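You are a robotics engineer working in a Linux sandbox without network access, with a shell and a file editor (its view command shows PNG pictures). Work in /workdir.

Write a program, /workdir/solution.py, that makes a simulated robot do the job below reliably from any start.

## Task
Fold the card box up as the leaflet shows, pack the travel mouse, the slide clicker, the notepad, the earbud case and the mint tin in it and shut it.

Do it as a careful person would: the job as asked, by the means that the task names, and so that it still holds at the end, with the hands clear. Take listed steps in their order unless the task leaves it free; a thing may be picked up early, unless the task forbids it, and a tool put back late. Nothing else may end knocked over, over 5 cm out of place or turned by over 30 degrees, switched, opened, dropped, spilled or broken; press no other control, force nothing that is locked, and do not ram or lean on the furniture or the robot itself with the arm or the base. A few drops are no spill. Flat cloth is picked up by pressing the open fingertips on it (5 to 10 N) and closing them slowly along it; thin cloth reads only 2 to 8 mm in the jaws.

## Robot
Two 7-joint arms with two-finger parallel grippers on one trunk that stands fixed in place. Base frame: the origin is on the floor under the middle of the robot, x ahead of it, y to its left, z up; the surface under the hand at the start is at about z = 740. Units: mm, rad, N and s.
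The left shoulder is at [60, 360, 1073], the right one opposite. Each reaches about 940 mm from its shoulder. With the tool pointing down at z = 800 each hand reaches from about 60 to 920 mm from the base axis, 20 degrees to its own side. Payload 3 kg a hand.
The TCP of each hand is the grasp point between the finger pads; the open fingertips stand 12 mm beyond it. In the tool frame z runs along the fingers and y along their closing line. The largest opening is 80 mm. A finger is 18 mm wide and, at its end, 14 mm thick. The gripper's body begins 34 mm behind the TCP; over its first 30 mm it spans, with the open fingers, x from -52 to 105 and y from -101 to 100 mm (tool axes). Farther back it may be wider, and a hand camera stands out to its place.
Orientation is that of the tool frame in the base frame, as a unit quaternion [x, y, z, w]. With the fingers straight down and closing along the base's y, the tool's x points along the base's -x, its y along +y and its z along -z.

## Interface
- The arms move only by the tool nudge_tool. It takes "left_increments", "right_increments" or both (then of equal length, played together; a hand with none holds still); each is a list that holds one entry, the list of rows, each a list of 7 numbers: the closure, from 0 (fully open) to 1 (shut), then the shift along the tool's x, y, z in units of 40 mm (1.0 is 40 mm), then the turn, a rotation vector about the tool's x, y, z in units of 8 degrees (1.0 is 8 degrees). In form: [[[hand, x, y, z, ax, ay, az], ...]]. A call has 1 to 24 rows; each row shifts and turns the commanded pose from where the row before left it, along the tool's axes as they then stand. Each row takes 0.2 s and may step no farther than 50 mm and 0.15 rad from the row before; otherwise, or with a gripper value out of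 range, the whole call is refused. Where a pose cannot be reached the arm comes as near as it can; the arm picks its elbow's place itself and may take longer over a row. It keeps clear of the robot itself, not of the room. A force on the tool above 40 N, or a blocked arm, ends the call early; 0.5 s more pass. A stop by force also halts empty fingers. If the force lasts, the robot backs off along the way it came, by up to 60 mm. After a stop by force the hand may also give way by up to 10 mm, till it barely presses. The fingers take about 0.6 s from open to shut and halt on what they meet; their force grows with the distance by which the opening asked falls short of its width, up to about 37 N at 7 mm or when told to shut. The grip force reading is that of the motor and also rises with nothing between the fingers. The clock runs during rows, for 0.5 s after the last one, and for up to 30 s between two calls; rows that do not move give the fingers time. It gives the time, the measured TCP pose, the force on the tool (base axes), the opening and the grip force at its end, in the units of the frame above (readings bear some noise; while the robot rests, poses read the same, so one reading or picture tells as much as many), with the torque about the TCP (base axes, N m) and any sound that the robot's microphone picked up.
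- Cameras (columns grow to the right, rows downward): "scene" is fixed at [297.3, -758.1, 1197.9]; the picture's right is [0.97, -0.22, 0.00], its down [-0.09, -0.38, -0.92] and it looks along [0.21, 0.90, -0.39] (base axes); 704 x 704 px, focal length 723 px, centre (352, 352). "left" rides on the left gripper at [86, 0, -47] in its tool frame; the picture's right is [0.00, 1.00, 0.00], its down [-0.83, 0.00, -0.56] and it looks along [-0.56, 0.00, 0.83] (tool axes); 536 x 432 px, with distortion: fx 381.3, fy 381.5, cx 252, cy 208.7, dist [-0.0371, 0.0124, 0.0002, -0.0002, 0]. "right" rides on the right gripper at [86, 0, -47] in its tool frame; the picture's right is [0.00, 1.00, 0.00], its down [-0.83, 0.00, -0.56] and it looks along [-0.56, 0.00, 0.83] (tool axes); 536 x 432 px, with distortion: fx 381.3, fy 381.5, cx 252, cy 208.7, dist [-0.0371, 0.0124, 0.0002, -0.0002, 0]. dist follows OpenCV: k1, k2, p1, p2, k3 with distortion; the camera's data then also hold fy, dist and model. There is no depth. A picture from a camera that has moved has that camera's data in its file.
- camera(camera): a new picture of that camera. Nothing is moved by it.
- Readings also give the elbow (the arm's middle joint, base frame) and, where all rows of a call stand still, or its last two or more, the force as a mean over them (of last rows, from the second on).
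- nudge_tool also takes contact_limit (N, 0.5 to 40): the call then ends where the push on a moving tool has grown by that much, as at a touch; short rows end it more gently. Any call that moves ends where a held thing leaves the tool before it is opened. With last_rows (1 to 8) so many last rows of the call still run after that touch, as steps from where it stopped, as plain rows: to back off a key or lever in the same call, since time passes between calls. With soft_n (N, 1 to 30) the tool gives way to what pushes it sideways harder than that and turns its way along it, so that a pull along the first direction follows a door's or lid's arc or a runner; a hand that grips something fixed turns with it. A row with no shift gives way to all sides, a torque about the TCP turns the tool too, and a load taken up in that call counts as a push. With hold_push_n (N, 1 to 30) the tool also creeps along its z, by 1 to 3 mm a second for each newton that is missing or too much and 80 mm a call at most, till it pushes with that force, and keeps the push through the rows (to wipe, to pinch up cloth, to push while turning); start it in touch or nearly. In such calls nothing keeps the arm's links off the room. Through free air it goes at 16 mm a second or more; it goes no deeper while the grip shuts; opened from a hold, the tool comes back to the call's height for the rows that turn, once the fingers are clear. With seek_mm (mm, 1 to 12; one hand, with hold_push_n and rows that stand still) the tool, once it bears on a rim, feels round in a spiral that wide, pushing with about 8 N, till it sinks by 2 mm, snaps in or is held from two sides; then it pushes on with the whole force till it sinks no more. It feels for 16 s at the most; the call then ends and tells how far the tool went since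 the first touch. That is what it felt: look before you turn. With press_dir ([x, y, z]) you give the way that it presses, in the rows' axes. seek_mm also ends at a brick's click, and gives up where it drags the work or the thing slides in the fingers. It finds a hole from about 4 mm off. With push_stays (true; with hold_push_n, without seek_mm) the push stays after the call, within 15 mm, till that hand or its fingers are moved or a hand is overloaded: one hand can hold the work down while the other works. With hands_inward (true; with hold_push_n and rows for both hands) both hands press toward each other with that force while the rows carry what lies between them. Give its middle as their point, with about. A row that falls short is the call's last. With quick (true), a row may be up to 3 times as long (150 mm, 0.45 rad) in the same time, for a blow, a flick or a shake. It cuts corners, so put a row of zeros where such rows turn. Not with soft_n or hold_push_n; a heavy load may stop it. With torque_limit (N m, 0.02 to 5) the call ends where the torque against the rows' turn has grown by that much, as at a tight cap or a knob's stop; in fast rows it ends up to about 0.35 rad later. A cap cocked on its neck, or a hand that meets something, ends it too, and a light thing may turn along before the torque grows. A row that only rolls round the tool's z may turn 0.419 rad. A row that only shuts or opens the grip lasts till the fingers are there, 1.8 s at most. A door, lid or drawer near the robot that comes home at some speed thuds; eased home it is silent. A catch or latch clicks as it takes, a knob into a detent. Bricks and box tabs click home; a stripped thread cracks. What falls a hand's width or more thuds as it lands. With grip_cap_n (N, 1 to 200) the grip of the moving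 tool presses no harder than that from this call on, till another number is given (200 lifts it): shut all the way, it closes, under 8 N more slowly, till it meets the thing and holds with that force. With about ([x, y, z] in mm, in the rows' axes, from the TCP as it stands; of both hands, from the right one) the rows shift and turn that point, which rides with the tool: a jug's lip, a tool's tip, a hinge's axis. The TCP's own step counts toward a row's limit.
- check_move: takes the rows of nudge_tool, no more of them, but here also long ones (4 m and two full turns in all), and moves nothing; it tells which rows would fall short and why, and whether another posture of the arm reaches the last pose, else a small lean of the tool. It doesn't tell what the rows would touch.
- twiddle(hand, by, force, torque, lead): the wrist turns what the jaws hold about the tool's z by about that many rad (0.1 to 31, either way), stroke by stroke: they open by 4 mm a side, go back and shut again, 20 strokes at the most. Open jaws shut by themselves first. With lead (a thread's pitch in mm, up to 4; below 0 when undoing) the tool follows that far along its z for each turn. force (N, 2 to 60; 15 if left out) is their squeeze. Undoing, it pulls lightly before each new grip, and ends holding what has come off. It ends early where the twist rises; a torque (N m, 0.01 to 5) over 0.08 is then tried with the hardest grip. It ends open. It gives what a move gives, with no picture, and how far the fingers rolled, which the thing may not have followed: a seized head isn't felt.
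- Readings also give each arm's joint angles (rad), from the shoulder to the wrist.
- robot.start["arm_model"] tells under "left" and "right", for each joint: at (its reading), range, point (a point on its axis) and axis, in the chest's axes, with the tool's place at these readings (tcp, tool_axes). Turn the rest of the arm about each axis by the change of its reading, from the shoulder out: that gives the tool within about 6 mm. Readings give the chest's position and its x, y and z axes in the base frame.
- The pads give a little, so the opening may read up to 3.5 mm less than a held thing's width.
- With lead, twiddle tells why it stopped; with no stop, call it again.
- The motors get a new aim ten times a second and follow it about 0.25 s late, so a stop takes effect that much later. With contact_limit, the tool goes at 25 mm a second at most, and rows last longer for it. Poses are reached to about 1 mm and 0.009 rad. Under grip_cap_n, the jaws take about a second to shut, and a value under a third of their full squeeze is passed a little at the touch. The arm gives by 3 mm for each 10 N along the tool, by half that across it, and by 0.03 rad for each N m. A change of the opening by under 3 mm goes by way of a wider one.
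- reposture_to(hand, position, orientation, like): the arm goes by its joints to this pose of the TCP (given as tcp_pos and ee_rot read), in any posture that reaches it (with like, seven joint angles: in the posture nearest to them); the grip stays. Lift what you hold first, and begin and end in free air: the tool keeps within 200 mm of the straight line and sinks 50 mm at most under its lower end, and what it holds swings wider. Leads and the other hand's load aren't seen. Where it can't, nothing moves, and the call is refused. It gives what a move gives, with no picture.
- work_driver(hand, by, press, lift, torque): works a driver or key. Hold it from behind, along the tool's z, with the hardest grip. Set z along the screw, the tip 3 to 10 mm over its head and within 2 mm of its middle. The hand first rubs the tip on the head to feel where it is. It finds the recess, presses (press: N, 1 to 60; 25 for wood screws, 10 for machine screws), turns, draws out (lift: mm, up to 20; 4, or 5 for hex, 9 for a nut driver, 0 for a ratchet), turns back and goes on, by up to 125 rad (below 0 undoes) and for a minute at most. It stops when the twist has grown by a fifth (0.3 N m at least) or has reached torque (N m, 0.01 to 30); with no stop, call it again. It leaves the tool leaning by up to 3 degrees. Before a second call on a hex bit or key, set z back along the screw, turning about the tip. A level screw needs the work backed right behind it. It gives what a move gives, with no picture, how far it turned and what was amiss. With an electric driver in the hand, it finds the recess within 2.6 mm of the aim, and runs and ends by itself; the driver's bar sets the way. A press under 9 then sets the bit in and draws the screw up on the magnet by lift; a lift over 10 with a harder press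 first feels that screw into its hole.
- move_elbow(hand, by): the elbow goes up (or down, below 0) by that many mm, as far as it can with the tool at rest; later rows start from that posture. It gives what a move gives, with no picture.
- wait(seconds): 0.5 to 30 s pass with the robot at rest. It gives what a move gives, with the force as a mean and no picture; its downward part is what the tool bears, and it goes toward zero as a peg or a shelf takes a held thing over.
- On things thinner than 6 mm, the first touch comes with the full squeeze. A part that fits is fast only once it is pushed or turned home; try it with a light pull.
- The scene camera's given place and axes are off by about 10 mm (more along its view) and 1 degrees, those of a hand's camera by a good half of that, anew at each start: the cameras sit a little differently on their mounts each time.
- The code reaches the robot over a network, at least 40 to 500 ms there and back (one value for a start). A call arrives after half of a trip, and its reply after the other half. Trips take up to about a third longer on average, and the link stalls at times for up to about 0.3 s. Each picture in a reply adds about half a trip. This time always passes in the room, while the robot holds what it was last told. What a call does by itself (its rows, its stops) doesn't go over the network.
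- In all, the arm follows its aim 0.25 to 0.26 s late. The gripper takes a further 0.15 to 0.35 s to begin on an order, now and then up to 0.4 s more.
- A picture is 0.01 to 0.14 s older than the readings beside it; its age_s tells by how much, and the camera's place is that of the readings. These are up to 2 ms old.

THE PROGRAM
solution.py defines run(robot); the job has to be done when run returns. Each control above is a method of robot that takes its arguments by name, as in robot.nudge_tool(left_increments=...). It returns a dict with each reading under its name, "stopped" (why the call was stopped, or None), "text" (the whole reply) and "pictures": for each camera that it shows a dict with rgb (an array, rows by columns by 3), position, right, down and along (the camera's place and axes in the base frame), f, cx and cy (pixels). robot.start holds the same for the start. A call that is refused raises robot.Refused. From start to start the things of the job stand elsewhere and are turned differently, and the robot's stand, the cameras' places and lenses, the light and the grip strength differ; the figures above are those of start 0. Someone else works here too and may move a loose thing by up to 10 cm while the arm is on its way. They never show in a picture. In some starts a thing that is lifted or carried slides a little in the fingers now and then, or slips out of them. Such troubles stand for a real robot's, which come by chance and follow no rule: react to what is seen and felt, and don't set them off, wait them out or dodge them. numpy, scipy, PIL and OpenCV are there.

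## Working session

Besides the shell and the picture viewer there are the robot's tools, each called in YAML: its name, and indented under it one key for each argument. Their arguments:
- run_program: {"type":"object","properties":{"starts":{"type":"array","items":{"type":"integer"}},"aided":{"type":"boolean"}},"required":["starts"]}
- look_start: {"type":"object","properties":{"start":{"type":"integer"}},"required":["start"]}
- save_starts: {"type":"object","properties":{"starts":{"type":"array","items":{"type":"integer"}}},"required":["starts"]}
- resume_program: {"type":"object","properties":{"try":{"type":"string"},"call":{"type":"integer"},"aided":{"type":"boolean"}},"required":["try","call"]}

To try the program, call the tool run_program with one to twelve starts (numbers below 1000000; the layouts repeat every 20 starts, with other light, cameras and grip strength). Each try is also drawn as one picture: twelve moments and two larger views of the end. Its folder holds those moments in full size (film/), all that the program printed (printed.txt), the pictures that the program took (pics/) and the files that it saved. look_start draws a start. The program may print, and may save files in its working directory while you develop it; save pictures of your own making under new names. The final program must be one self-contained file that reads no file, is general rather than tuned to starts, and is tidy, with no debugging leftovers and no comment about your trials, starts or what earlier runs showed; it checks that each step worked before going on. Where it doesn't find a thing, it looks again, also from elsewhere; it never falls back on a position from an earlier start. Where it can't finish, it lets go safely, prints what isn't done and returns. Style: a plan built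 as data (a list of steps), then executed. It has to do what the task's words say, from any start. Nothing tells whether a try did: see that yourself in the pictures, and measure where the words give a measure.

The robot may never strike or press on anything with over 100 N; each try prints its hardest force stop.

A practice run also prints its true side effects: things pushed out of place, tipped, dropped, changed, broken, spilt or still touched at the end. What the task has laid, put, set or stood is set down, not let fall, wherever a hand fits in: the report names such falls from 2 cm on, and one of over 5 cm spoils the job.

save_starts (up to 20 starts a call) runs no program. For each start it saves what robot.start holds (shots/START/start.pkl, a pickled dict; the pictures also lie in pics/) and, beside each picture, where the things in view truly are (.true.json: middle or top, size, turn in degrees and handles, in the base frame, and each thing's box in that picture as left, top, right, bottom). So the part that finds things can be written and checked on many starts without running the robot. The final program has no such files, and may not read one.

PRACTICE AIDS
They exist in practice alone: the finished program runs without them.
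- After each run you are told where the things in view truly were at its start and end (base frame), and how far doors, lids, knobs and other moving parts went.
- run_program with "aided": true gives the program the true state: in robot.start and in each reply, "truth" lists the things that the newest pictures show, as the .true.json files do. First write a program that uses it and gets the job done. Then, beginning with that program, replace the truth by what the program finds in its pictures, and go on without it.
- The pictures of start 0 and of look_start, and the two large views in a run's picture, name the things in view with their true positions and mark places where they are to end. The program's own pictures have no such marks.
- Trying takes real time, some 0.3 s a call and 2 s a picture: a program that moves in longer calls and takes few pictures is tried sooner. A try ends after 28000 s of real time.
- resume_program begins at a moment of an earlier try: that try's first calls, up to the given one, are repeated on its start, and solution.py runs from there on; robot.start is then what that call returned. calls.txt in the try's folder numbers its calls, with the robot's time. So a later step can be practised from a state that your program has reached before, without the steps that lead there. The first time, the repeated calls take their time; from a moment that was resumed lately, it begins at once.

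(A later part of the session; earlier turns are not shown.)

```bash
cd /workdir && ls && wc -l src/*.py && cat runs/089_start50/log.txt | tail -60
```

```text
dev
pics
runs
shots
solution.py
src
start0
  289 src/a_base.py
  467 src/b_sight.py
  200 src/c_job.py
  485 src/d_fold.py
  374 src/e_pack.py
  101 src/f_plan.py
 1916 total
14 415 966 repost reposture:278 | [601,150,1026] [0.1,0.5,0.3,1.5,0.1,1.7,0.4] F[-1,-0,0] g80.0 | [400,-270,1020] [0.2,-0.6,0,2.8,0,0.9,0.2] F[-0,0,-0] g79.9
14 417 968 wait wait:144 | [601,151,1026] [0.1,0.5,0.3,1.5,0.1,1.7,0.4] F[1,-1,1] g80.0 | [400,-270,1020] [0.2,-0.6,0,2.8,0,0.9,0.2] F[-0,-0,-0] g79.9
14 418 971 nudge_ park:800 | [420,524,1010] [-0.3,-0.4,-0.1,2.6,-0.1,0.9,-0.4] F[1,-0,0] g80.0 | [400,-270,1020] [0.2,-0.6,0,2.8,0,0.9,0.2] F[-0,-1,-0] g79.9
14 419 974 nudge_ view_from:812 | [602,147,1026] [0.1,0.5,0.3,1.5,0.1,1.7,0.4] F[-0,0,-0] g80.0 | [400,-270,1020] [0.2,-0.6,0,2.8,0,0.9,0.2] F[-1,1,0] g79.9
14 420 975 repost reposture:278 | [601,151,1027] [0.1,0.5,0.3,1.5,0.1,1.7,0.4] F[1,0,0] g80.0 | [400,-270,1020] [0.2,-0.6,0,2.8,0,0.9,0.2] F[0,1,1] g79.9
14 422 980 nudge_ held_down:971 | [456,332,825] [-0.2,0.1,0.3,2.7,-0.1,0.3,-1.6] F[-0,-0,-0] g0.0 | [400,-270,1020] [0.2,-0.6,0,2.8,0,0.9,0.2] F[-0,-0,-1] g79.9
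14 423 984 nudge_ held_down:971 | [456,332,826] [-0.2,0.1,0.3,2.7,-0.1,0.3,-1.6] F[0,-1,0] g0.0 | [549,12,829] [0.5,0.6,0.2,2,-0.2,0.6,-0.6] F[-1,0,-0] g79.9
14 424 985 nudge_ pin:979 | [456,332,826] [-0.2,0.1,0.3,2.7,-0.1,0.3,-1.6] F[-0,0,0] g0.0 | [548,17,808] [0.5,0.6,0.2,2,-0.2,0.6,-0.6] F[-0,0,-1] g79.9
14 425 987 nudge_ pin:980 | [456,332,826] [-0.2,0.1,0.3,2.7,-0.1,0.3,-1.6] F[1,-1,-0] g0.0 | [549,17,804] [0.5,0.6,0.2,1.9,-0.2,0.6,-0.6] F[-1,-2,10] g79.7
14 426 989 nudge_ pin:981 | [456,332,826] [-0.2,0.1,0.3,2.7,-0.1,0.3,-1.6] F[0,0,1] g0.0 | [549,18,804] [0.5,0.6,0.2,1.9,-0.2,0.6,-0.6] F[-4,-3,17] g79.7
14 427 991 nudge_ pin:981 | [456,332,826] [-0.2,0.1,0.3,2.7,-0.1,0.3,-1.6] F[0,-0,-0] g0.0 | [549,18,804] [0.5,0.6,0.2,1.9,-0.2,0.6,-0.6] F[-6,-4,21] g79.7
14 428 992 nudge_ pin:981 | [456,332,826] [-0.2,0.1,0.3,2.7,-0.1,0.3,-1.6] F[0,-0,-1] g0.0 | [549,18,804] [0.5,0.6,0.2,1.9,-0.2,0.6,-0.6] F[-5,-5,22] g79.7
14 429 994 nudge_ set_square:1184 | [458,332,783] [-0.1,0.3,0.2,2.7,-0.2,0.2,-1.5] F[0,0,-0] g0.0 | [549,18,804] [0.5,0.6,0.2,1.9,-0.2,0.6,-0.6] F[-5,-5,23] g79.7
14 430 998 nudge_ set_square:1185 | [527,318,764] [-0.1,0.4,0.2,2.5,-0.2,0.3,-1.5] F[1,0,0] g0.0 | [550,18,804] [0.5,0.6,0.2,1.9,-0.2,0.6,-0.6] F[-5,-4,22] g79.7
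14 431 1004 wait wait:144 | [527,318,764] [-0.1,0.4,0.1,2.5,-0.2,0.3,-1.5] F[-1,-0,0] g0.0 | [549,18,804] [0.5,0.6,0.2,1.9,-0.2,0.6,-0.6] F[-4,-5,22] g80.0
14 432 1008 nudge_ set_square:1187 | [486,326,834] [-0.2,0.2,0.3,2.6,-0.1,0.4,-1.6] F[0,0,0] g0.0 | [550,18,804] [0.5,0.6,0.2,1.9,-0.2,0.6,-0.6] F[-3,-3,22] g80.0
14 433 1008 nudge_ held_down:974 | [487,326,834] [-0.2,0.2,0.3,2.6,-0.1,0.4,-1.6] F[0,1,-0] g0.0 | [549,17,839] [0.5,0.5,0.2,2,-0.2,0.7,-0.6] F[-1,-1,-0] g80.1
14 434 1012 nudge_ park:800 | [487,326,834] [-0.2,0.2,0.3,2.6,-0.1,0.4,-1.6] F[1,-0,0] g0.0 | [399,-270,1018] [0.2,-0.6,0,2.8,0,0.9,0.2] F[-0,1,1] g80.1
14 435 1017 nudge_ view_from:812 | [601,150,1026] [-0,0.5,0.4,1.5,0,1.7,0.4] F[0,0,1] g79.6 | [399,-270,1018] [0.2,-0.6,0,2.8,0,0.9,0.2] F[-0,0,1] g80.1
14 436 1018 repost reposture:278 | [601,152,1026] [0.1,0.5,0.3,1.5,0.1,1.7,0.4] F[-1,-0,-1] g79.6 | [399,-270,1018] [0.2,-0.6,0,2.8,0,0.9,0.2] F[1,1,-0] g80.1
14 438 1021 wait wait:144 | [601,152,1026] [0.1,0.5,0.3,1.5,0.1,1.7,0.4] F[0,-0,-0] g79.6 | [399,-270,1018] [0.2,-0.6,0,2.8,0,0.9,0.2] F[-0,0,0] g80.1
14 439 1024 nudge_ park:800 | [419,520,1010] [-0.3,-0.4,-0.1,2.6,-0.1,0.9,-0.4] F[-0,-0,0] g79.6 | [399,-270,1018] [0.2,-0.6,0,2.8,0,0.9,0.2] F[0,0,-1] g80.1
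14 440 1027 nudge_ view_from:812 | [605,152,1023] [0.1,0.5,0.3,1.5,0.1,1.7,0.4] F[0,0,1] g79.6 | [399,-270,1018] [0.2,-0.6,0,2.8,0,0.9,0.2] F[0,0,-0] g80.1
14 441 1028 repost reposture:278 | [602,152,1026] [0.1,0.5,0.3,1.5,0.1,1.7,0.4] F[0,1,0] g79.6 | [399,-270,1018] [0.2,-0.6,0,2.8,0,0.9,0.2] F[0,-0,0] g80.1
14 443 1033 nudge_ held_down:971 | [457,334,826] [-0.2,0.1,0.3,2.7,-0.1,0.3,-1.6] F[0,0,-0] g0.0 | [399,-270,1018] [0.2,-0.6,0,2.8,0,0.9,0.2] F[0,-0,-0] g80.1
14 444 1036 nudge_ held_down:971 | [457,334,827] [-0.2,0.1,0.3,2.7,-0.1,0.3,-1.6] F[-0,-0,1] g0.0 | [549,15,831] [0.4,0.6,0.2,2,-0.2,0.6,-0.6] F[-0,1,0] g80.1
14 445 1037 nudge_ pin:979 | [457,334,827] [-0.2,0.1,0.3,2.7,-0.1,0.3,-1.6] F[0,0,-1] g0.0 | [549,16,808] [0.5,0.6,0.2,2,-0.2,0.6,-0.6] F[0,-0,1] g80.1
14 446 1039 nudge_ pin:980 | [457,334,827] [-0.2,0.1,0.3,2.7,-0.1,0.3,-1.6] F[-1,-0,-0] g0.0 | [550,17,804] [0.5,0.6,0.2,1.9,-0.2,0.6,-0.6] F[-2,-0,12] g80.1
14 447 1041 nudge_ pin:981 | [457,334,827] [-0.2,0.1,0.3,2.7,-0.1,0.3,-1.6] F[0,0,-0] g0.0 | [550,17,804] [0.5,0.6,0.2,1.9,-0.2,0.6,-0.6] F[-3,-3,19] g80.1
14 448 1042 nudge_ pin:981 | [457,334,827] [-0.2,0.1,0.3,2.7,-0.1,0.3,-1.6] F[-0,0,0] g0.0 | [550,17,804] [0.5,0.6,0.2,1.9,-0.2,0.6,-0.6] F[-4,-3,19] g80.1
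14 449 1044 nudge_ pin:981 | [457,334,827] [-0.2,0.1,0.3,2.7,-0.1,0.3,-1.6] F[-0,-0,-0] g0.0 | [550,17,804] [0.5,0.6,0.2,1.9,-0.2,0.6,-0.6] F[-3,-2,22] g80.1
14 450 1045 nudge_ set_square:1184 | [458,332,781] [-0.1,0.3,0.2,2.7,-0.2,0.2,-1.5] F[-0,1,0] g0.0 | [550,17,804] [0.5,0.6,0.2,1.9,-0.2,0.6,-0.6] F[-5,-1,24] g80.1
14 451 1049 nudge_ set_square:1185 | [527,317,763] [-0.1,0.5,0.1,2.4,-0.2,0.3,-1.5] F[-0,-1,-1] g0.0 | [550,17,804] [0.5,0.6,0.2,1.9,-0.2,0.6,-0.6] F[-4,-2,22] g80.1
14 452 1056 wait wait:144 | [527,317,763] [-0.1,0.5,0.1,2.5,-0.2,0.3,-1.5] F[-0,0,1] g0.0 | [550,18,804] [0.5,0.6,0.2,1.9,-0.2,0.6,-0.6] F[-4,-1,22] g80.1
14 453 1059 nudge_ set_square:1187 | [487,325,833] [-0.2,0.2,0.3,2.6,-0.1,0.4,-1.6] F[-0,-1,1] g0.0 | [550,18,804] [0.5,0.6,0.2,1.9,-0.2,0.6,-0.6] F[-3,-1,21] g80.1
14 454 1060 nudge_ held_down:974 | [488,324,833] [-0.2,0.2,0.3,2.6,-0.1,0.4,-1.6] F[-1,-0,-0] g0.0 | [547,16,838] [0.4,0.5,0.2,2,-0.2,0.6,-0.6] F[-0,-1,-0] g80.1
14 455 1064 nudge_ park:800 | [488,324,833] [-0.2,0.2,0.3,2.6,-0.1,0.4,-1.6] F[1,-1,-0] g0.0 | [403,-271,1022] [0.2,-0.6,0.1,2.7,0.1,0.9,0.2] F[0,0,0] g80.1
14 456 1069 nudge_ view_from:812 | [600,153,1026] [-0.1,0.5,0.5,1.5,-0,1.7,0.4] F[0,-0,-1] g79.8 | [403,-271,1022] [0.2,-0.5,0.1,2.7,0.1,1,0.2] F[-0,0,0] g80.1
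14 457 1070 repost reposture:278 | [602,152,1026] [0.1,0.5,0.3,1.5,0.1,1.7,0.4] F[-1,0,-0] g79.8 | [403,-271,1022] [0.2,-0.5,0.1,2.7,0.1,1,0.2] F[0,0,-1] g80.1
14 459 1073 wait wait:144 | [602,152,1026] [0.1,0.5,0.3,1.5,0.1,1.7,0.4] F[0,0,-0] g79.8 | [403,-271,1022] [0.2,-0.5,0.1,2.7,0.1,1,0.2] F[-0,0,-0] g80.1
14 460 1076 nudge_ park:800 | [420,521,1010] [-0.3,-0.4,-0.1,2.6,-0.1,0.9,-0.4] F[-0,-0,0] g79.8 | [403,-271,1022] [0.2,-0.5,0.1,2.7,0.1,1,0.2] F[1,0,0] g80.1
14 461 1078 nudge_ view_from:812 | [606,152,1026] [0.1,0.5,0.3,1.5,0.1,1.7,0.4] F[0,1,-0] g79.8 | [403,-271,1022] [0.2,-0.5,0.1,2.7,0.1,1,0.2] F[1,-0,-1] g80.1
14 462 1079 repost reposture:278 | [602,152,1026] [0.1,0.5,0.3,1.5,0.1,1.7,0.4] F[0,-0,-1] g79.8 | [403,-271,1022] [0.2,-0.6,0.1,2.7,0.1,1,0.2] F[-1,-1,-1] g80.1
14 464 1084 nudge_ held_down:971 | [460,334,828] [-0.2,0.1,0.3,2.7,-0.1,0.3,-1.6] F[0,0,0] g0.0 | [402,-271,1022] [0.2,-0.6,0.1,2.7,0.1,1,0.2] F[-0,0,-1] g80.1
14 465 1088 nudge_ held_down:971 | [460,335,828] [-0.2,0.1,0.3,2.7,-0.1,0.3,-1.6] F[0,-1,-1] g0.0 | [551,16,827] [0.4,0.6,0.3,1.9,-0.2,0.6,-0.6] F[0,0,-0] g80.1
14 466 1088 nudge_ pin:979 | [460,335,828] [-0.2,0.1,0.3,2.7,-0.1,0.3,-1.6] F[0,0,-1] g0.0 | [551,14,808] [0.4,0.6,0.3,1.9,-0.2,0.6,-0.6] F[-0,-0,1] g80.1
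14 467 1091 nudge_ pin:980 | [460,335,828] [-0.2,0.1,0.3,2.7,-0.1,0.3,-1.6] F[-0,0,-0] g0.0 | [551,15,804] [0.4,0.6,0.2,1.9,-0.3,0.6,-0.6] F[-0,-0,7] g80.1
14 468 1092 nudge_ pin:981 | [460,335,828] [-0.2,0.1,0.3,2.7,-0.1,0.3,-1.6] F[0,-0,0] g0.0 | [550,16,804] [0.4,0.6,0.2,1.9,-0.3,0.6,-0.6] F[-3,-2,16] g80.1
14 469 1094 nudge_ pin:981 | [460,335,828] [-0.2,0.1,0.3,2.7,-0.1,0.3,-1.6] F[0,0,-0] g0.0 | [550,16,804] [0.4,0.6,0.2,1.9,-0.3,0.6,-0.6] F[-1,-2,18] g80.1
14 470 1096 nudge_ pin:981 | [460,335,828] [-0.2,0.1,0.3,2.7,-0.1,0.3,-1.6] F[-0,1,0] g0.0 | [550,16,804] [0.4,0.6,0.2,1.9,-0.2,0.6,-0.6] F[-4,-2,22] g80.1
14 471 1098 nudge_ set_square:1184 | [457,332,781] [-0.1,0.3,0.2,2.7,-0.3,0.2,-1.5] F[1,-0,0] g0.0 | [551,16,804] [0.4,0.6,0.2,1.9,-0.2,0.6,-0.6] F[-4,-2,21] g80.1
14 472 1101 nudge_ set_square:1185 | [527,318,762] [-0.1,0.5,0.2,2.4,-0.3,0.3,-1.5] F[-0,-0,0] g0.0 | [551,16,804] [0.4,0.6,0.2,1.9,-0.2,0.6,-0.6] F[-5,-1,22] g80.1
14 473 1108 wait wait:144 | [527,318,762] [-0.1,0.5,0.2,2.4,-0.3,0.3,-1.5] F[0,-0,-0] g0.0 | [551,16,804] [0.4,0.6,0.2,1.9,-0.2,0.6,-0.6] F[-3,-2,22] g80.1
14 474 1111 nudge_ set_square:1187 | [484,325,833] [-0.2,0.2,0.3,2.6,-0.1,0.3,-1.6] F[-0,0,0] g0.0 | [551,16,804] [0.4,0.6,0.2,1.9,-0.2,0.6,-0.6] F[-2,-1,21] g80.1
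14 475 1112 nudge_ held_down:974 | [486,326,832] [-0.2,0.2,0.3,2.6,-0.1,0.3,-1.6] F[1,-0,0] g0.0 | [550,14,838] [0.4,0.6,0.3,2,-0.2,0.7,-0.6] F[0,-0,-1] g80.1
14 476 1116 nudge_ park:800 | [486,326,832] [-0.2,0.2,0.3,2.6,-0.1,0.3,-1.6] F[-0,-0,0] g0.0 | [398,-269,1020] [0.1,-0.6,0.1,2.8,0.1,0.9,0.2] F[0,-0,1] g80.1
14 477 1121 nudge_ view_from:812 | [602,153,1027] [-0,0.5,0.4,1.5,-0,1.7,0.4] F[-0,0,-0] g80.1 | [399,-269,1020] [0.1,-0.6,0.1,2.8,0.1,0.9,0.2] F[-1,1,0] g80.1
14 478 1122 repost reposture:278 | [602,151,1027] [0.1,0.5,0.3,1.5,0.1,1.7,0.4] F[-0,-0,0] g80.1 | [399,-269,1020] [0.1,-0.6,0.1,2.8,0.1,0.9,0.2] F[0,0,-1] g80.1
14 480 1125 wait wait:144 | [602,151,1027] [0.1,0.5,0.3,1.5,0.1,1.7,0.4] F[0,0,0] g80.1 | [399,-269,1020] [0.1,-0.6,0.1,2.8,0.1,0.9,0.2] F[-0,-0,-0] g80.1
14 481 1128 nudge_ park:800 | [418,519,1009] [-0.3,-0.4,-0.1,2.7,-0.1,0.9,-0.4] F[-0,1,-1] g80.1 | [399,-270,1020] [0.1,-0.6,0.1,2.8,0.1,0.9,0.2] F[1,1,-0] g80.1
```

```bash
cd /workdir && cat src/d_fold.py
```

```text
# ---------------------------------------------------------------- moving the box

def fingertips(job, arm, Y, height):
    """The pose with both open fingertips at that height over the box's middle line."""
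    return job.box.frame.pose(vec(0, Y, height + TIP), downward(-90 * arm.sign), OPEN)


@contextmanager
def held_down(job, arm, first_pose, Y, height=CARD, force=11):
    """Take an arm to its first pose, while the other holds the box down with its open fingertips."""
    holder = job.other(arm)
    for hand in (job.left, job.right):
        hand.travel(first_pose if hand is arm else fingertips(job, holder, Y, height + 25), LOW)
    pin(job, holder, Y, height, force)
    yield
    holder.shift(UP * 45)


def pin(job, arm, Y, height=CARD, force=24):
    """Bring the open fingertips down on the card."""
    arm.go(fingertips(job, arm, Y, height + 3))
    arm.go(fingertips(job, arm, Y, height - 5.5), step=2.5, rest=2)
    arm.press(force, 10)
    if arm.force[2] < 4:
        raise Hitch('the fingertips have not met the card')


def carry(job, station, *arms):
    """Move the box along the table with the hands that hold it."""
    grasps = {arm: job.box.frame.local_pose(arm.aim) for arm in arms}
    start, ways = job.box.state[:3].copy(), {arm: [] for arm in arms}
    for share in (0.05, 0.2, 0.5, 0.8, 0.95, 1):
        job.box.state[:3] = start + (station - start) * share
        for arm, grasp in grasps.items():
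            ways[arm].append(job.box.frame.pose(*grasp))
    job.rig.play(ways, step=12, turn=3, rest=1)


def tip(job, arm, axis, pivot, *angles):
    """Tip the box, which this hand holds level, about a line; returns the frame of the tipped box."""
    grasp = job.box.frame.local_pose(arm.aim)
    frames = [job.box.frame.tipped(axis, pivot, angle) for angle in angles]
    arm.go(*(frame.pose(*grasp) for frame in frames), step=15, turn=4, rest=1)
    return frames[-1]


def hold_wall(job, arm, name):
    """Pinch a standing wall from above."""
    place, heading, height = {'near side': ((-96.5, -55), 90, 41), 'far side': ((96.5, 25), -90, 41),
                              'front wall': ((0, -78.5), 0, 38)}[name]
    pose = job.box.frame.pose(vec(*place, height), downward(heading), 40)
    arm.travel(pose._replace(p=pose.p + UP * 45))
    arm.go(pose, step=15)
    arm.grip(0, grip_cap_n=20 if name == 'front wall' else 200)
    if not 1.2 < arm.gap < 13:
        raise Hitch(f'the {name} is not between the fingers')


def let_go(arm, gap=40.0):
    arm.grip(gap, grip_cap_n=200)
    arm.shift(-arm.aim.R[:, 2] * 45)


def bring(job, station, wall):
    """Move the box to a station, unless it is there, with the right hand on one of its walls."""
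    if abs(job.box.state[0] - station[0]) > 12 or not job.is_at(station, 20):
        job.park(job.left)
        hold_wall(job, job.right, wall)
        carry(job, station, job.right)
        let_go(job.right)
        job.see_box()


def slide_blank(job):
    """Draw the flat blank square to the table's edge, till its near side overhangs it; it lags behind the fingertips."""
    spots = {job.left: 215, job.right: -110}

    def on_card(arm, height):
        return job.box.frame.pose(vec(0, spots[arm], height + EDGE_TIP), downward(-90 * arm.sign) @ rot(EY, DRAG_LEAN), 0)

    for _ in range(8):
        job.see_box()
        if job.is_at(job.station(112, 200), 4):
            return
        for arm in spots:
            arm.travel(on_card(arm, 25))
        job.rig.play({arm: [on_card(arm, 10)] for arm in spots})
        job.rig.play({arm: [on_card(arm, 0)] for arm in spots}, step=2.5, rest=3)
        for arm in spots:
            arm.press(16, 8)
        if job.blank_views:
            gauge_table(job, np.mean([arm.pos[2] for arm in spots]) - EDGE_TIP - CARD + 0.3)
        x, y, yaw = job.box.state[:3]
        aside = job.station(112, 214)
        with suppress(Hitch):
            if y < aside[1] and not job.is_at(aside, 15):
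                carry(job, vec(x - 8, aside[1], yaw), *spots)
                carry(job, aside, *spots)
            carry(job, job.station(112, 200), *spots)
        job.rig.play({arm: [Pose(arm.aim.p + UP * 40, arm.aim.R)] for arm in spots})
    raise Hitch('the blank does not follow the fingertips')


def gauge_table(job, height):
    """Take the table's height as felt, and fit the cameras' mounts again."""
    job.table = height
    for shape in (job.box, *job.things.values(), *job.rolls):
        shape.state[3] = height
    job.edge.origin[2] = job.leaflet.origin[2] = height
    blank = Box(0, 0, height)
    blank.state[:3] = job.blank_place
    blank.fit(job.blank_views, np.r_[20, 20, 5, 0, np.zeros(len(FOLD))], (6, 4, 3), calibrate=True)
    job.blank_views = []


# ---------------------------------------------------------------- flaps

HANDLES = {                     # where a flap's crease is worked, and the side to which the camera is turned
    'near side': (vec(-96.5, -60), -EY), 'far side': (vec(96.5, 10), EY),
    'front wall': (vec(0, -81.5), -EX), 'inner wall': (vec(15, -137.4), -EX),
    'near wing': (vec(-92.5, 215), EY), 'far wing': (vec(92.5, 215), EY), 'lid flap': (vec(0, 283), -EX),
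}


class Crease:
    """Poses at a flap, by their place out from its crease and up, and by the hand's lean toward the box."""

    def __init__(self, frame, name):
        self.frame, self.name = frame, name
        self.hinge, self.camera_side = HANDLES[name]
        self.out, self.length = PANELS[name].out, PANELS[name].length

    def at(self, out, up, lean, gap=None):
        R = rot(np.cross(self.out, UP), lean) @ tool(-UP, self.camera_side)
        return self.frame.pose(self.hinge + self.out * out + UP * up, R, gap)

    def on(self, radius, angle, push=0):
        """The jaws round the flap, that far from the crease, with the flap at that angle."""
        return self.at(radius * cosd(angle), CARD / 2 + radius * sind(angle) - push, angle - 90)

    def ledge(self, out, up, lean, gap):
        """The top of the outer finger's pad at this place."""
        return self.at(out - cosd(lean) * gap / 2 + 6 * sind(lean), up - sind(lean) * gap / 2 - 6 * cosd(lean), lean, gap)

    def hook(self, arm, low, high, lean, gap):
        """Bring the top of the outer pad under the flap's edge, and lift it."""
        beside, under = self.length + 14, self.length - 9
        arm.travel(self.ledge(beside, low + 60, lean * (self.name != 'near wing'), gap), LOW)
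        arm.go(self.ledge(beside, low, lean, gap), step=15)
        arm.go(self.ledge(under, low, lean, gap), self.ledge(under, high, lean, gap), step=8)

    def clasp(self, arm):
        arm.grip(0, grip_cap_n=200)
        if not 1.2 < arm.gap < 6:
            raise Hitch(f'the {self.name} is not between the fingers')

    def seat(self, arm):
        """Lower the held flap till its crease bears on the table; returns the height of the TCP over the crease."""
        if not arm.shift(-UP * 45, step=5, contact_limit=7):
            raise Hitch(f'the {self.name} has not come down on the table')
        return self.frame.local(arm.pos)[2] - CARD / 2


def stand_flap(job, arm, name, lean, station=None):
    """Set down the flap that the hand holds, turn it upright, take the box to a station, and let go."""
    crease = Crease(job.box.frame, name)
    radius = crease.seat(arm) / cosd(lean)
    offset = (crease.frame.local(arm.pos) - crease.hinge) @ crease.out + radius * sind(lean)
    job.box.state[:2] += (crease.frame.axes @ crease.out)[:2] * offset
    crease.frame = job.box.frame
    arm.go(*(crease.on(radius, angle, 3) for angle in np.linspace(90 + lean, 94, 4)), rest=6)
    arm.go(crease.on(radius, 90, -1))
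    if station is not None:
        carry(job, station, arm)
    let_go(arm, 50)
    job.box[name] = 50
    job.box.state[:2] -= (job.box.frame.axes @ crease.out)[:2] * 10


def lift_near_side(job):
    """Take the near side by its edge, where it overhangs the table, and stand it up."""
    slide_blank(job)
    job.park(job.left)
    crease = Crease(job.box.frame, 'near side')
    crease.hook(job.right, -2.5, 36, -17, OPEN)
    crease.clasp(job.right)
    stand_flap(job, job.right, 'near side', -17, job.station(108, 200, 400) - EX * 10)


def lift_far_side(job):
    """Tip the box over the table's edge by its near side, so that the left hand gets under the far side."""
    job.park(job.left)
    hold_wall(job, job.right, 'near side')
    carry(job, job.station(62, 200), job.right)
    tip(job, job.right, EY, vec(-62, 0), -4, -8, -11.5)
    crease = Crease(job.box.frame, 'far side')
    crease.hook(job.left, 26, 36, -17, 60)
    job.right.grip(70)
    crease.clasp(job.left)
    job.right.go(Pose(job.right.aim.p + vec(0, -60, 50), job.box.frame.axes @ downward(90)))
    job.park(job.right)
    stand_flap(job, job.left, 'far side', -17, job.station(118, 200))


def make_room(job, name):
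    """Swing the left elbow aside before the hand goes to the near wing, if that is close to the shoulder."""
    if name == 'near wing' and job.box.state[0] < 510:
        job.left.reposture(job.left.aim, swung=True)


def set_square(job, name, side, held_at):
    """Push a raised flap past its place with the shut fingertips, till it stands square by itself."""
    arm, panel = getattr(job, side), PANELS[name]
    hinge, radius = panel.crease + EY * 40 * arm.sign * (panel.parent == 'floor'), panel.length - 12

    def corner(out, up):
        return job.box.frame.pose(hinge + panel.out * (out + 14) + UP * (up + TIP), downward(-90 * arm.sign), 0)

    def against(angle):
        return corner(radius * cosd(angle) + CARD / 2 * sind(angle), CARD / 2 * (1 - cosd(angle)) + radius * sind(angle))

    top = 160 + 4 * min(job.hitches, 2)
    outside = panel.length * max(cosd(job.box[name]), 0) + 11
    make_room(job, name)
    with held_down(job, arm, corner(outside, 75), *held_at):
        arm.go(corner(outside, 28), step=15)
        arm.go(*map(against, np.linspace(100, top, 8)), step=8)
        job.rig.wait(6)
        arm.go(*map(against, np.linspace(top, 100, 6)[1:]), corner(14, 38), corner(14, 80), step=12)
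    job.box[name] = 87


def turn_ear(job, name, side, held_at):
    """Pinch an ear and turn it inward past its place, so that it stays there."""
    arm, (sx, sy) = getattr(job, side), np.sign(PANELS[name].crease[:2])
    bring(job, job.station(116, 200, 432 if arm is job.left and sx < 0 else 398), 'near side')

    def held(angle, flip, gap=None, height=38):
        along = vec(-sx * sind(angle), sy * cosd(angle))
        return job.box.frame.pose(vec(sx * 97.5, sy * 79.8, height) + along * 43, tool(-UP, along * flip), gap)

    flip = min((1, -1), key=lambda flip: abs(arm.twist(held(75, flip))))
    start = job.box[name]
    with held_down(job, arm, held(start, flip, 40, 80), *held_at):
        arm.go(held(start, flip), step=15)
        arm.grip(0, grip_cap_n=200)
        if not 1.2 < arm.gap < 6:
            raise Hitch(f'the {name} is not between the fingers')
        arm.go(*(held(angle, flip) for angle in np.linspace(start, 151, 21)[1:]))
        job.rig.wait(3)
        arm.go(*(held(angle, flip) for angle in np.linspace(151, 88, 9)[1:]), rest=1)
        let_go(arm, 30)
    job.box[name] = 85


# ---------------------------------------------------------------- the front

def inner_crease(wall, inner):
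    """Where the inner wall's crease is, out from the front crease and up, with both walls at these angles."""
    top = (wall + inner) / 2
    return np.array([49.9 * cosd(wall) + 6 * cosd(top), CARD / 2 + 49.9 * sind(wall) + 6 * sind(top)])


def lift_front(job):
    """Tip the box by its far side, take the inner wall by its edge and raise the front with it."""
    left, right = job.left, job.right
    job.park(left)
    job.see_things()
    job.park(right)
    hold_wall(job, left, 'far side')
    carry(job, job.station(141, 285), left)
    crease = Crease(tip(job, left, EY, vec(-130, 0), -6, -12, -17), 'inner wall')
    crease.hook(right, -10, 6, -25, 74)
    left.grip(60)
    crease.clasp(right)
    left.shift(UP * 45)
    job.park(left)
    crease.frame = job.box.frame
    right.go(crease.at(0, 50, 0), step=8, turn=4, rest=1)
    radius = crease.seat(right) - 3
    carry(job, job.station(122, 155), right)
    job.box['wall top'], job.box['inner wall'] = 22, 66
    left.travel(fingertips(job, left, 262, 30))
    pin(job, left, 262)
    crease = Crease(job.box.frame, 'front wall')
    crease.hinge = crease.hinge + EX * crease.frame.local(right.pos)[0]

    def held(wall, inner, push=0):
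        out, up = inner_crease(wall, inner) + radius * np.array([cosd(inner), sind(inner)])
        return crease.at(out, up - push, inner - 90)

    right.go(*(held(wall, 90 + max(wall - 20, 0) / 2, 2) for wall in (10, 20, 30, 40, 50, 60, 70, 80, 88, 96)), rest=14)
    right.go(*(held(*angles) for angles in ((80, 120), (70, 112), (60, 104), (52, 96))), rest=1)
    let_go(right, 30)
    left.shift(UP * 45)
    job.box['front wall'], job.box['wall top'], job.box['inner wall'] = 50, 11, 33


def roll_front(job):
    """Roll the inner wall over the front ears and down into the box, and press its tabs home."""
    left, right = job.left, job.right
    left.travel(fingertips(job, left, 240, 30))
    pin(job, left, 240)
    left.go(left.aim, rest=3, hold_push_n=24, push_stays=True)
    crease = Crease(job.box.frame, 'front wall')

    def rolling(wall, inner, lean, gap=None, off=0, lift=0):
        """The inner fingertip on the inner wall's back; with no gap given, the outer one at the front wall."""
        off += CARD / 2 + max(0, 14 * sind(180 + lean - inner))
        reach = 24 if job.hitches and inner < 160 else 32          # a wall that is bent already hangs lower
        touch = inner_crease(wall, inner) + np.array([[cosd(inner), sind(inner)], [sind(inner), -cosd(inner)]]) @ (reach, off)
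        gap = gap or (2.5 - touch[0]) / cosd(lean)
        out, up = touch + np.array([[cosd(lean), -sind(lean)], [sind(lean), cosd(lean)]]) @ (gap / 2, TIP)
        return crease.at(out, up + lift, lean, gap)

    right.travel(rolling(50, 95, -10, 62, 14, 45), LOW)
    right.go(rolling(50, 95, -10, 62, 14), step=15)
    narrow = 44 if job.hitches else 62          # a bent inner wall does not draw the front wall up: the outer finger has to
    right.go(*(rolling(*pose) for pose in ((50, 102, -10, 62), (61, 115, -15, 62), (72, 135, -20, 62), (82, 155, -25, narrow),
                                           (85, 168, -25, narrow))), step=10, rest=1)
    for inner, lean in ((180, -25), (200, -22), (220, -15), (238, -8), (254, 0)):
        right.go(rolling(90, inner, lean), step=5, rest=2)
    right.go(rolling(90, 270, 0)._replace(gap=0), step=5, rest=3)
    for _ in range(4):
        if right.gap > 11:
            job.rig.wait(2)
    if not 6 < right.gap < 12:
        raise Hitch('the inner wall has not turned down')
    right.grip(0, rest=1, grip_cap_n=10)
    job.rig.sounds.clear()
    for _ in range(12):                         # the creases give way slowly under a steady push
        clicked = any('click' in sound for sound in job.rig.sounds)
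        right.press(35, 34)
        job.rig.wait(6)
        if clicked:
            break
    right.shift(UP * 8, step=4)
    right.grip(36, grip_cap_n=200)
    right.shift(UP * 70)
    left.shift(UP * 45)
    for name in ('front wall', 'wall top', 'inner wall', 'near side', 'far side', 'near front ear', 'far front ear'):
        job.box[name] = 90


# ---------------------------------------------------------------- the lid

def pitch(job, station, angle):
    """Take the box to a station by its front wall and tip its lid up; returns the hand's level pose."""
    job.park(job.left)
    hold_wall(job, job.right, 'front wall')
    carry(job, station, job.right)
    level = job.right.aim
    tip(job, job.right, EX, vec(0, -83), angle / 2, angle)
    return level


def lift_lid_flap(job, name):
    """Tip the lid up, take one of its wings or its flap by the edge, and stand it up."""
    station = job.station(110, 145) if name == 'far wing' else job.station(126, 145, 437 if name == 'lid flap' else 525)
    corners = station * (1, 1, 0) + np.array([(98, -83, 0), (95, 280, 0)]) @ job.edge.axes.T
    station[0] -= max(job.leaflet.local(corners)[:, 0].max() + 12, 0)
    level = pitch(job, station, 8 if name == 'lid flap' else 11)
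    make_room(job, name)
    crease = Crease(job.box.frame, name)
    crease.hook(job.left, 25, 34, -20, OPEN)
    job.right.go(level, turn=4, rest=1)
    job.right.grip(70, grip_cap_n=200)
    crease.clasp(job.left)
    job.right.shift(UP * 45)
    stand_flap(job, job.left, name, -20)


def slanted(job, Y, height, tilt):
    """The open fingertips at this place, pointing toward +Y by `tilt`, with the camera on top."""
    along = vec(0, sind(tilt), -cosd(tilt))
    return job.box.frame.pose(vec(0, Y, height) - TIP * along, tool(along, np.sign(tilt) * EY), OPEN)


def behind_lid(job, wall, lid, distance, tilt=60):
    """The open fingertips on the lid's outside, that far from its crease, with the back wall and the lid at these angles."""
    along, inward = vec(0, cosd(wall + lid), sind(wall + lid)), vec(0, -sind(wall + lid), cosd(wall + lid))
    touch = vec(0, 81.3 + 49.2 * cosd(wall), CARD / 2 + 49.2 * sind(wall)) + along * distance - inward * CARD / 2
    upper = vec(0, -cosd(tilt), sind(tilt))
    _, Y, height = touch - FINGER * np.tanh(8 * inward @ upper) * upper
    return slanted(job, Y, height, -tilt)


def lift_back(job):
    """Get under the lid and raise it with the back wall, so that both stay half up."""
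    left, right = job.left, job.right
    level = pitch(job, job.station(max(112, 400 - job.edge.origin[0]), 145), 13)
    left.travel(slanted(job, 345, 100, -60))
    left.go(*(slanted(job, *place, -60) for place in ((345, 33), (262, 33), (262, 48))), step=15)
    right.go(level, turn=4, rest=1)
    left.go(*(behind_lid(job, 0.86 * a, 0.14 * a, np.interp(a, (25, 60), (140, 128))) for a in range(25, 106, 10)),
            step=20, rest=1)
    job.rig.wait(10)
    left.go(*(behind_lid(job, a, 0, 128) for a in (85, 70, 55, 40, 32)), step=20, rest=1)
    left.shift(job.box.frame.axes @ vec(0, 70))
    let_go(right, 36)
    job.box['back wall'] = 40


def on_lid(job, slope, roll, push, distance=3):
    """One fingertip, or with no roll both, on the lid near its crease; the lid is `slope` short of level."""
    along, inward = vec(0, -cosd(slope), sind(slope)), vec(0, -sind(slope), -cosd(slope))
    place = vec(0, 81.3, 50.7 - push) + along * (distance + 47 * sind(roll)) - inward * (TIP + CARD / 2)
    return job.box.frame.pose(place, tool(inward, rot(inward, roll) @ along), OPEN)


def on_flap(job, slope, angle, distance):
    """The upper edge of the fingertips on the lid's flap, that far from its crease, with the flap at that angle."""
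    crease, steep = vec(0, 81.3 - 152.5 * cosd(slope), 50.7 + 152.5 * sind(slope)), angle - slope
    touch = crease - distance * vec(0, cosd(steep), sind(steep)) + CARD / 2 * vec(0, -sind(steep), cosd(steep))
    _, Y, height = touch - FINGER * vec(0, cosd(55), sind(55))
    return slanted(job, Y, height, 55)


def swing_lid(job):
    """Swing the lid over till the back wall stands upright; the right hand keeps the box from sliding."""
    left, right = job.left, job.right
    left.travel(slanted(job, 350, 90, -60))
    right.travel(slanted(job, -120, 36, 55), LOW)
    right.go(slanted(job, -88.5, 36, 55), step=10)
    if job.box['lid'] < 25:
        left.go(behind_lid(job, job.box['back wall'] - 10, 0, 135), step=20)
        left.go(*(behind_lid(job, 0.86 * a, 0.14 * a, np.interp(a, (60, 100), (135, 100))) for a in (45, 60, 75, 90, 100)),
                step=20, rest=2)
        left.go(*(behind_lid(job, 90, lid, 110 - lid, 50) for lid in (20, 30, 40)), step=15, rest=2)
        left.go(on_lid(job, 45, 0, 0, 65), on_lid(job, 42, 20, 0, 35), step=10)
    else:                                       # its crease is bent already and would give first: push at the crease
        left.go(slanted(job, 190, 42, -60), step=20)
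        left.go(*(slanted(job, 84 + 49.2 * cosd(wall), 6 + 49.2 * sind(wall), -60) for wall in (45, 60, 75, 90)),
                step=10, rest=2)
        left.go(on_lid(job, 45, 0, 0), on_lid(job, 42, 20, 0), step=10)
    left.go(on_lid(job, 38, 40, 0), step=10, rest=2)


def shut_lid(job):
    """Swing the lid over, tuck its flap in behind the front wall and press it down."""
    left, right, relief = job.left, job.right, 0.0

    def bearing(slope, push=9):
        """The left hand on the lid; it goes less deep from now on whenever it bears hard."""
        nonlocal relief
        relief += max(np.linalg.norm(left.force) - 26, 0) / 3
        return on_lid(job, slope, 40, push - relief)

    job.see_box('back wall')
    swing_lid(job)
    for slope, push in ((30, 3), (27, 5), (25, 7), (24, 9)):
        left.go(bearing(slope, push), step=4, rest=2)
    right.go(slanted(job, -135, 40, 55), slanted(job, -135, 120, 55), on_flap(job, 22, 0, 42), step=20)
    for slope, angle, distance in ((22, 20, 40), (22, 40, 36), (22, 60, 33), (22, 80, 32), (21, 95, 32), (21, 104, 31),
                                   (18, 105, 26), (15, 105, 20), (12.5, 104, 15)):
        job.rig.play({left: [bearing(slope + 2)], right: [on_flap(job, slope, angle, distance)]}, step=6, rest=2)
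    right.shift(job.box.frame.axes @ vec(0, -30), step=8, rest=2)
    right.shift(job.box.frame.axes @ vec(0, -50, 30))
    for slope in (11, 7, 4):
        left.go(bearing(slope), step=5, rest=3)
    job.rig.wait(3)
    left.shift(UP * 16, step=4)
    left.shift(UP * 100, step=20)
    for name in FOLD:
        job.box[name] = 90


def press_shut(job):
    """Press the lid's front edge down, and then the front wall, so that its tabs sit fully in their slots."""
    arm = job.right
    job.park(job.left)
    arm.travel(fingertips(job, arm, -52, 85))
    arm.go(fingertips(job, arm, -52, 53.5 - 2 * job.hitches), step=4, rest=3, contact_limit=15)
    arm.shift(UP * 12, step=4)
    pin(job, arm, -82, 52.5)
    for _ in range(2):
        arm.press(34, 12)
        job.rig.wait(5)
    arm.shift(UP * 16, step=4)
    arm.shift(UP * 60)
    job.rig.wait(10)
    for name in FOLD:
        job.box[name] = 90
```

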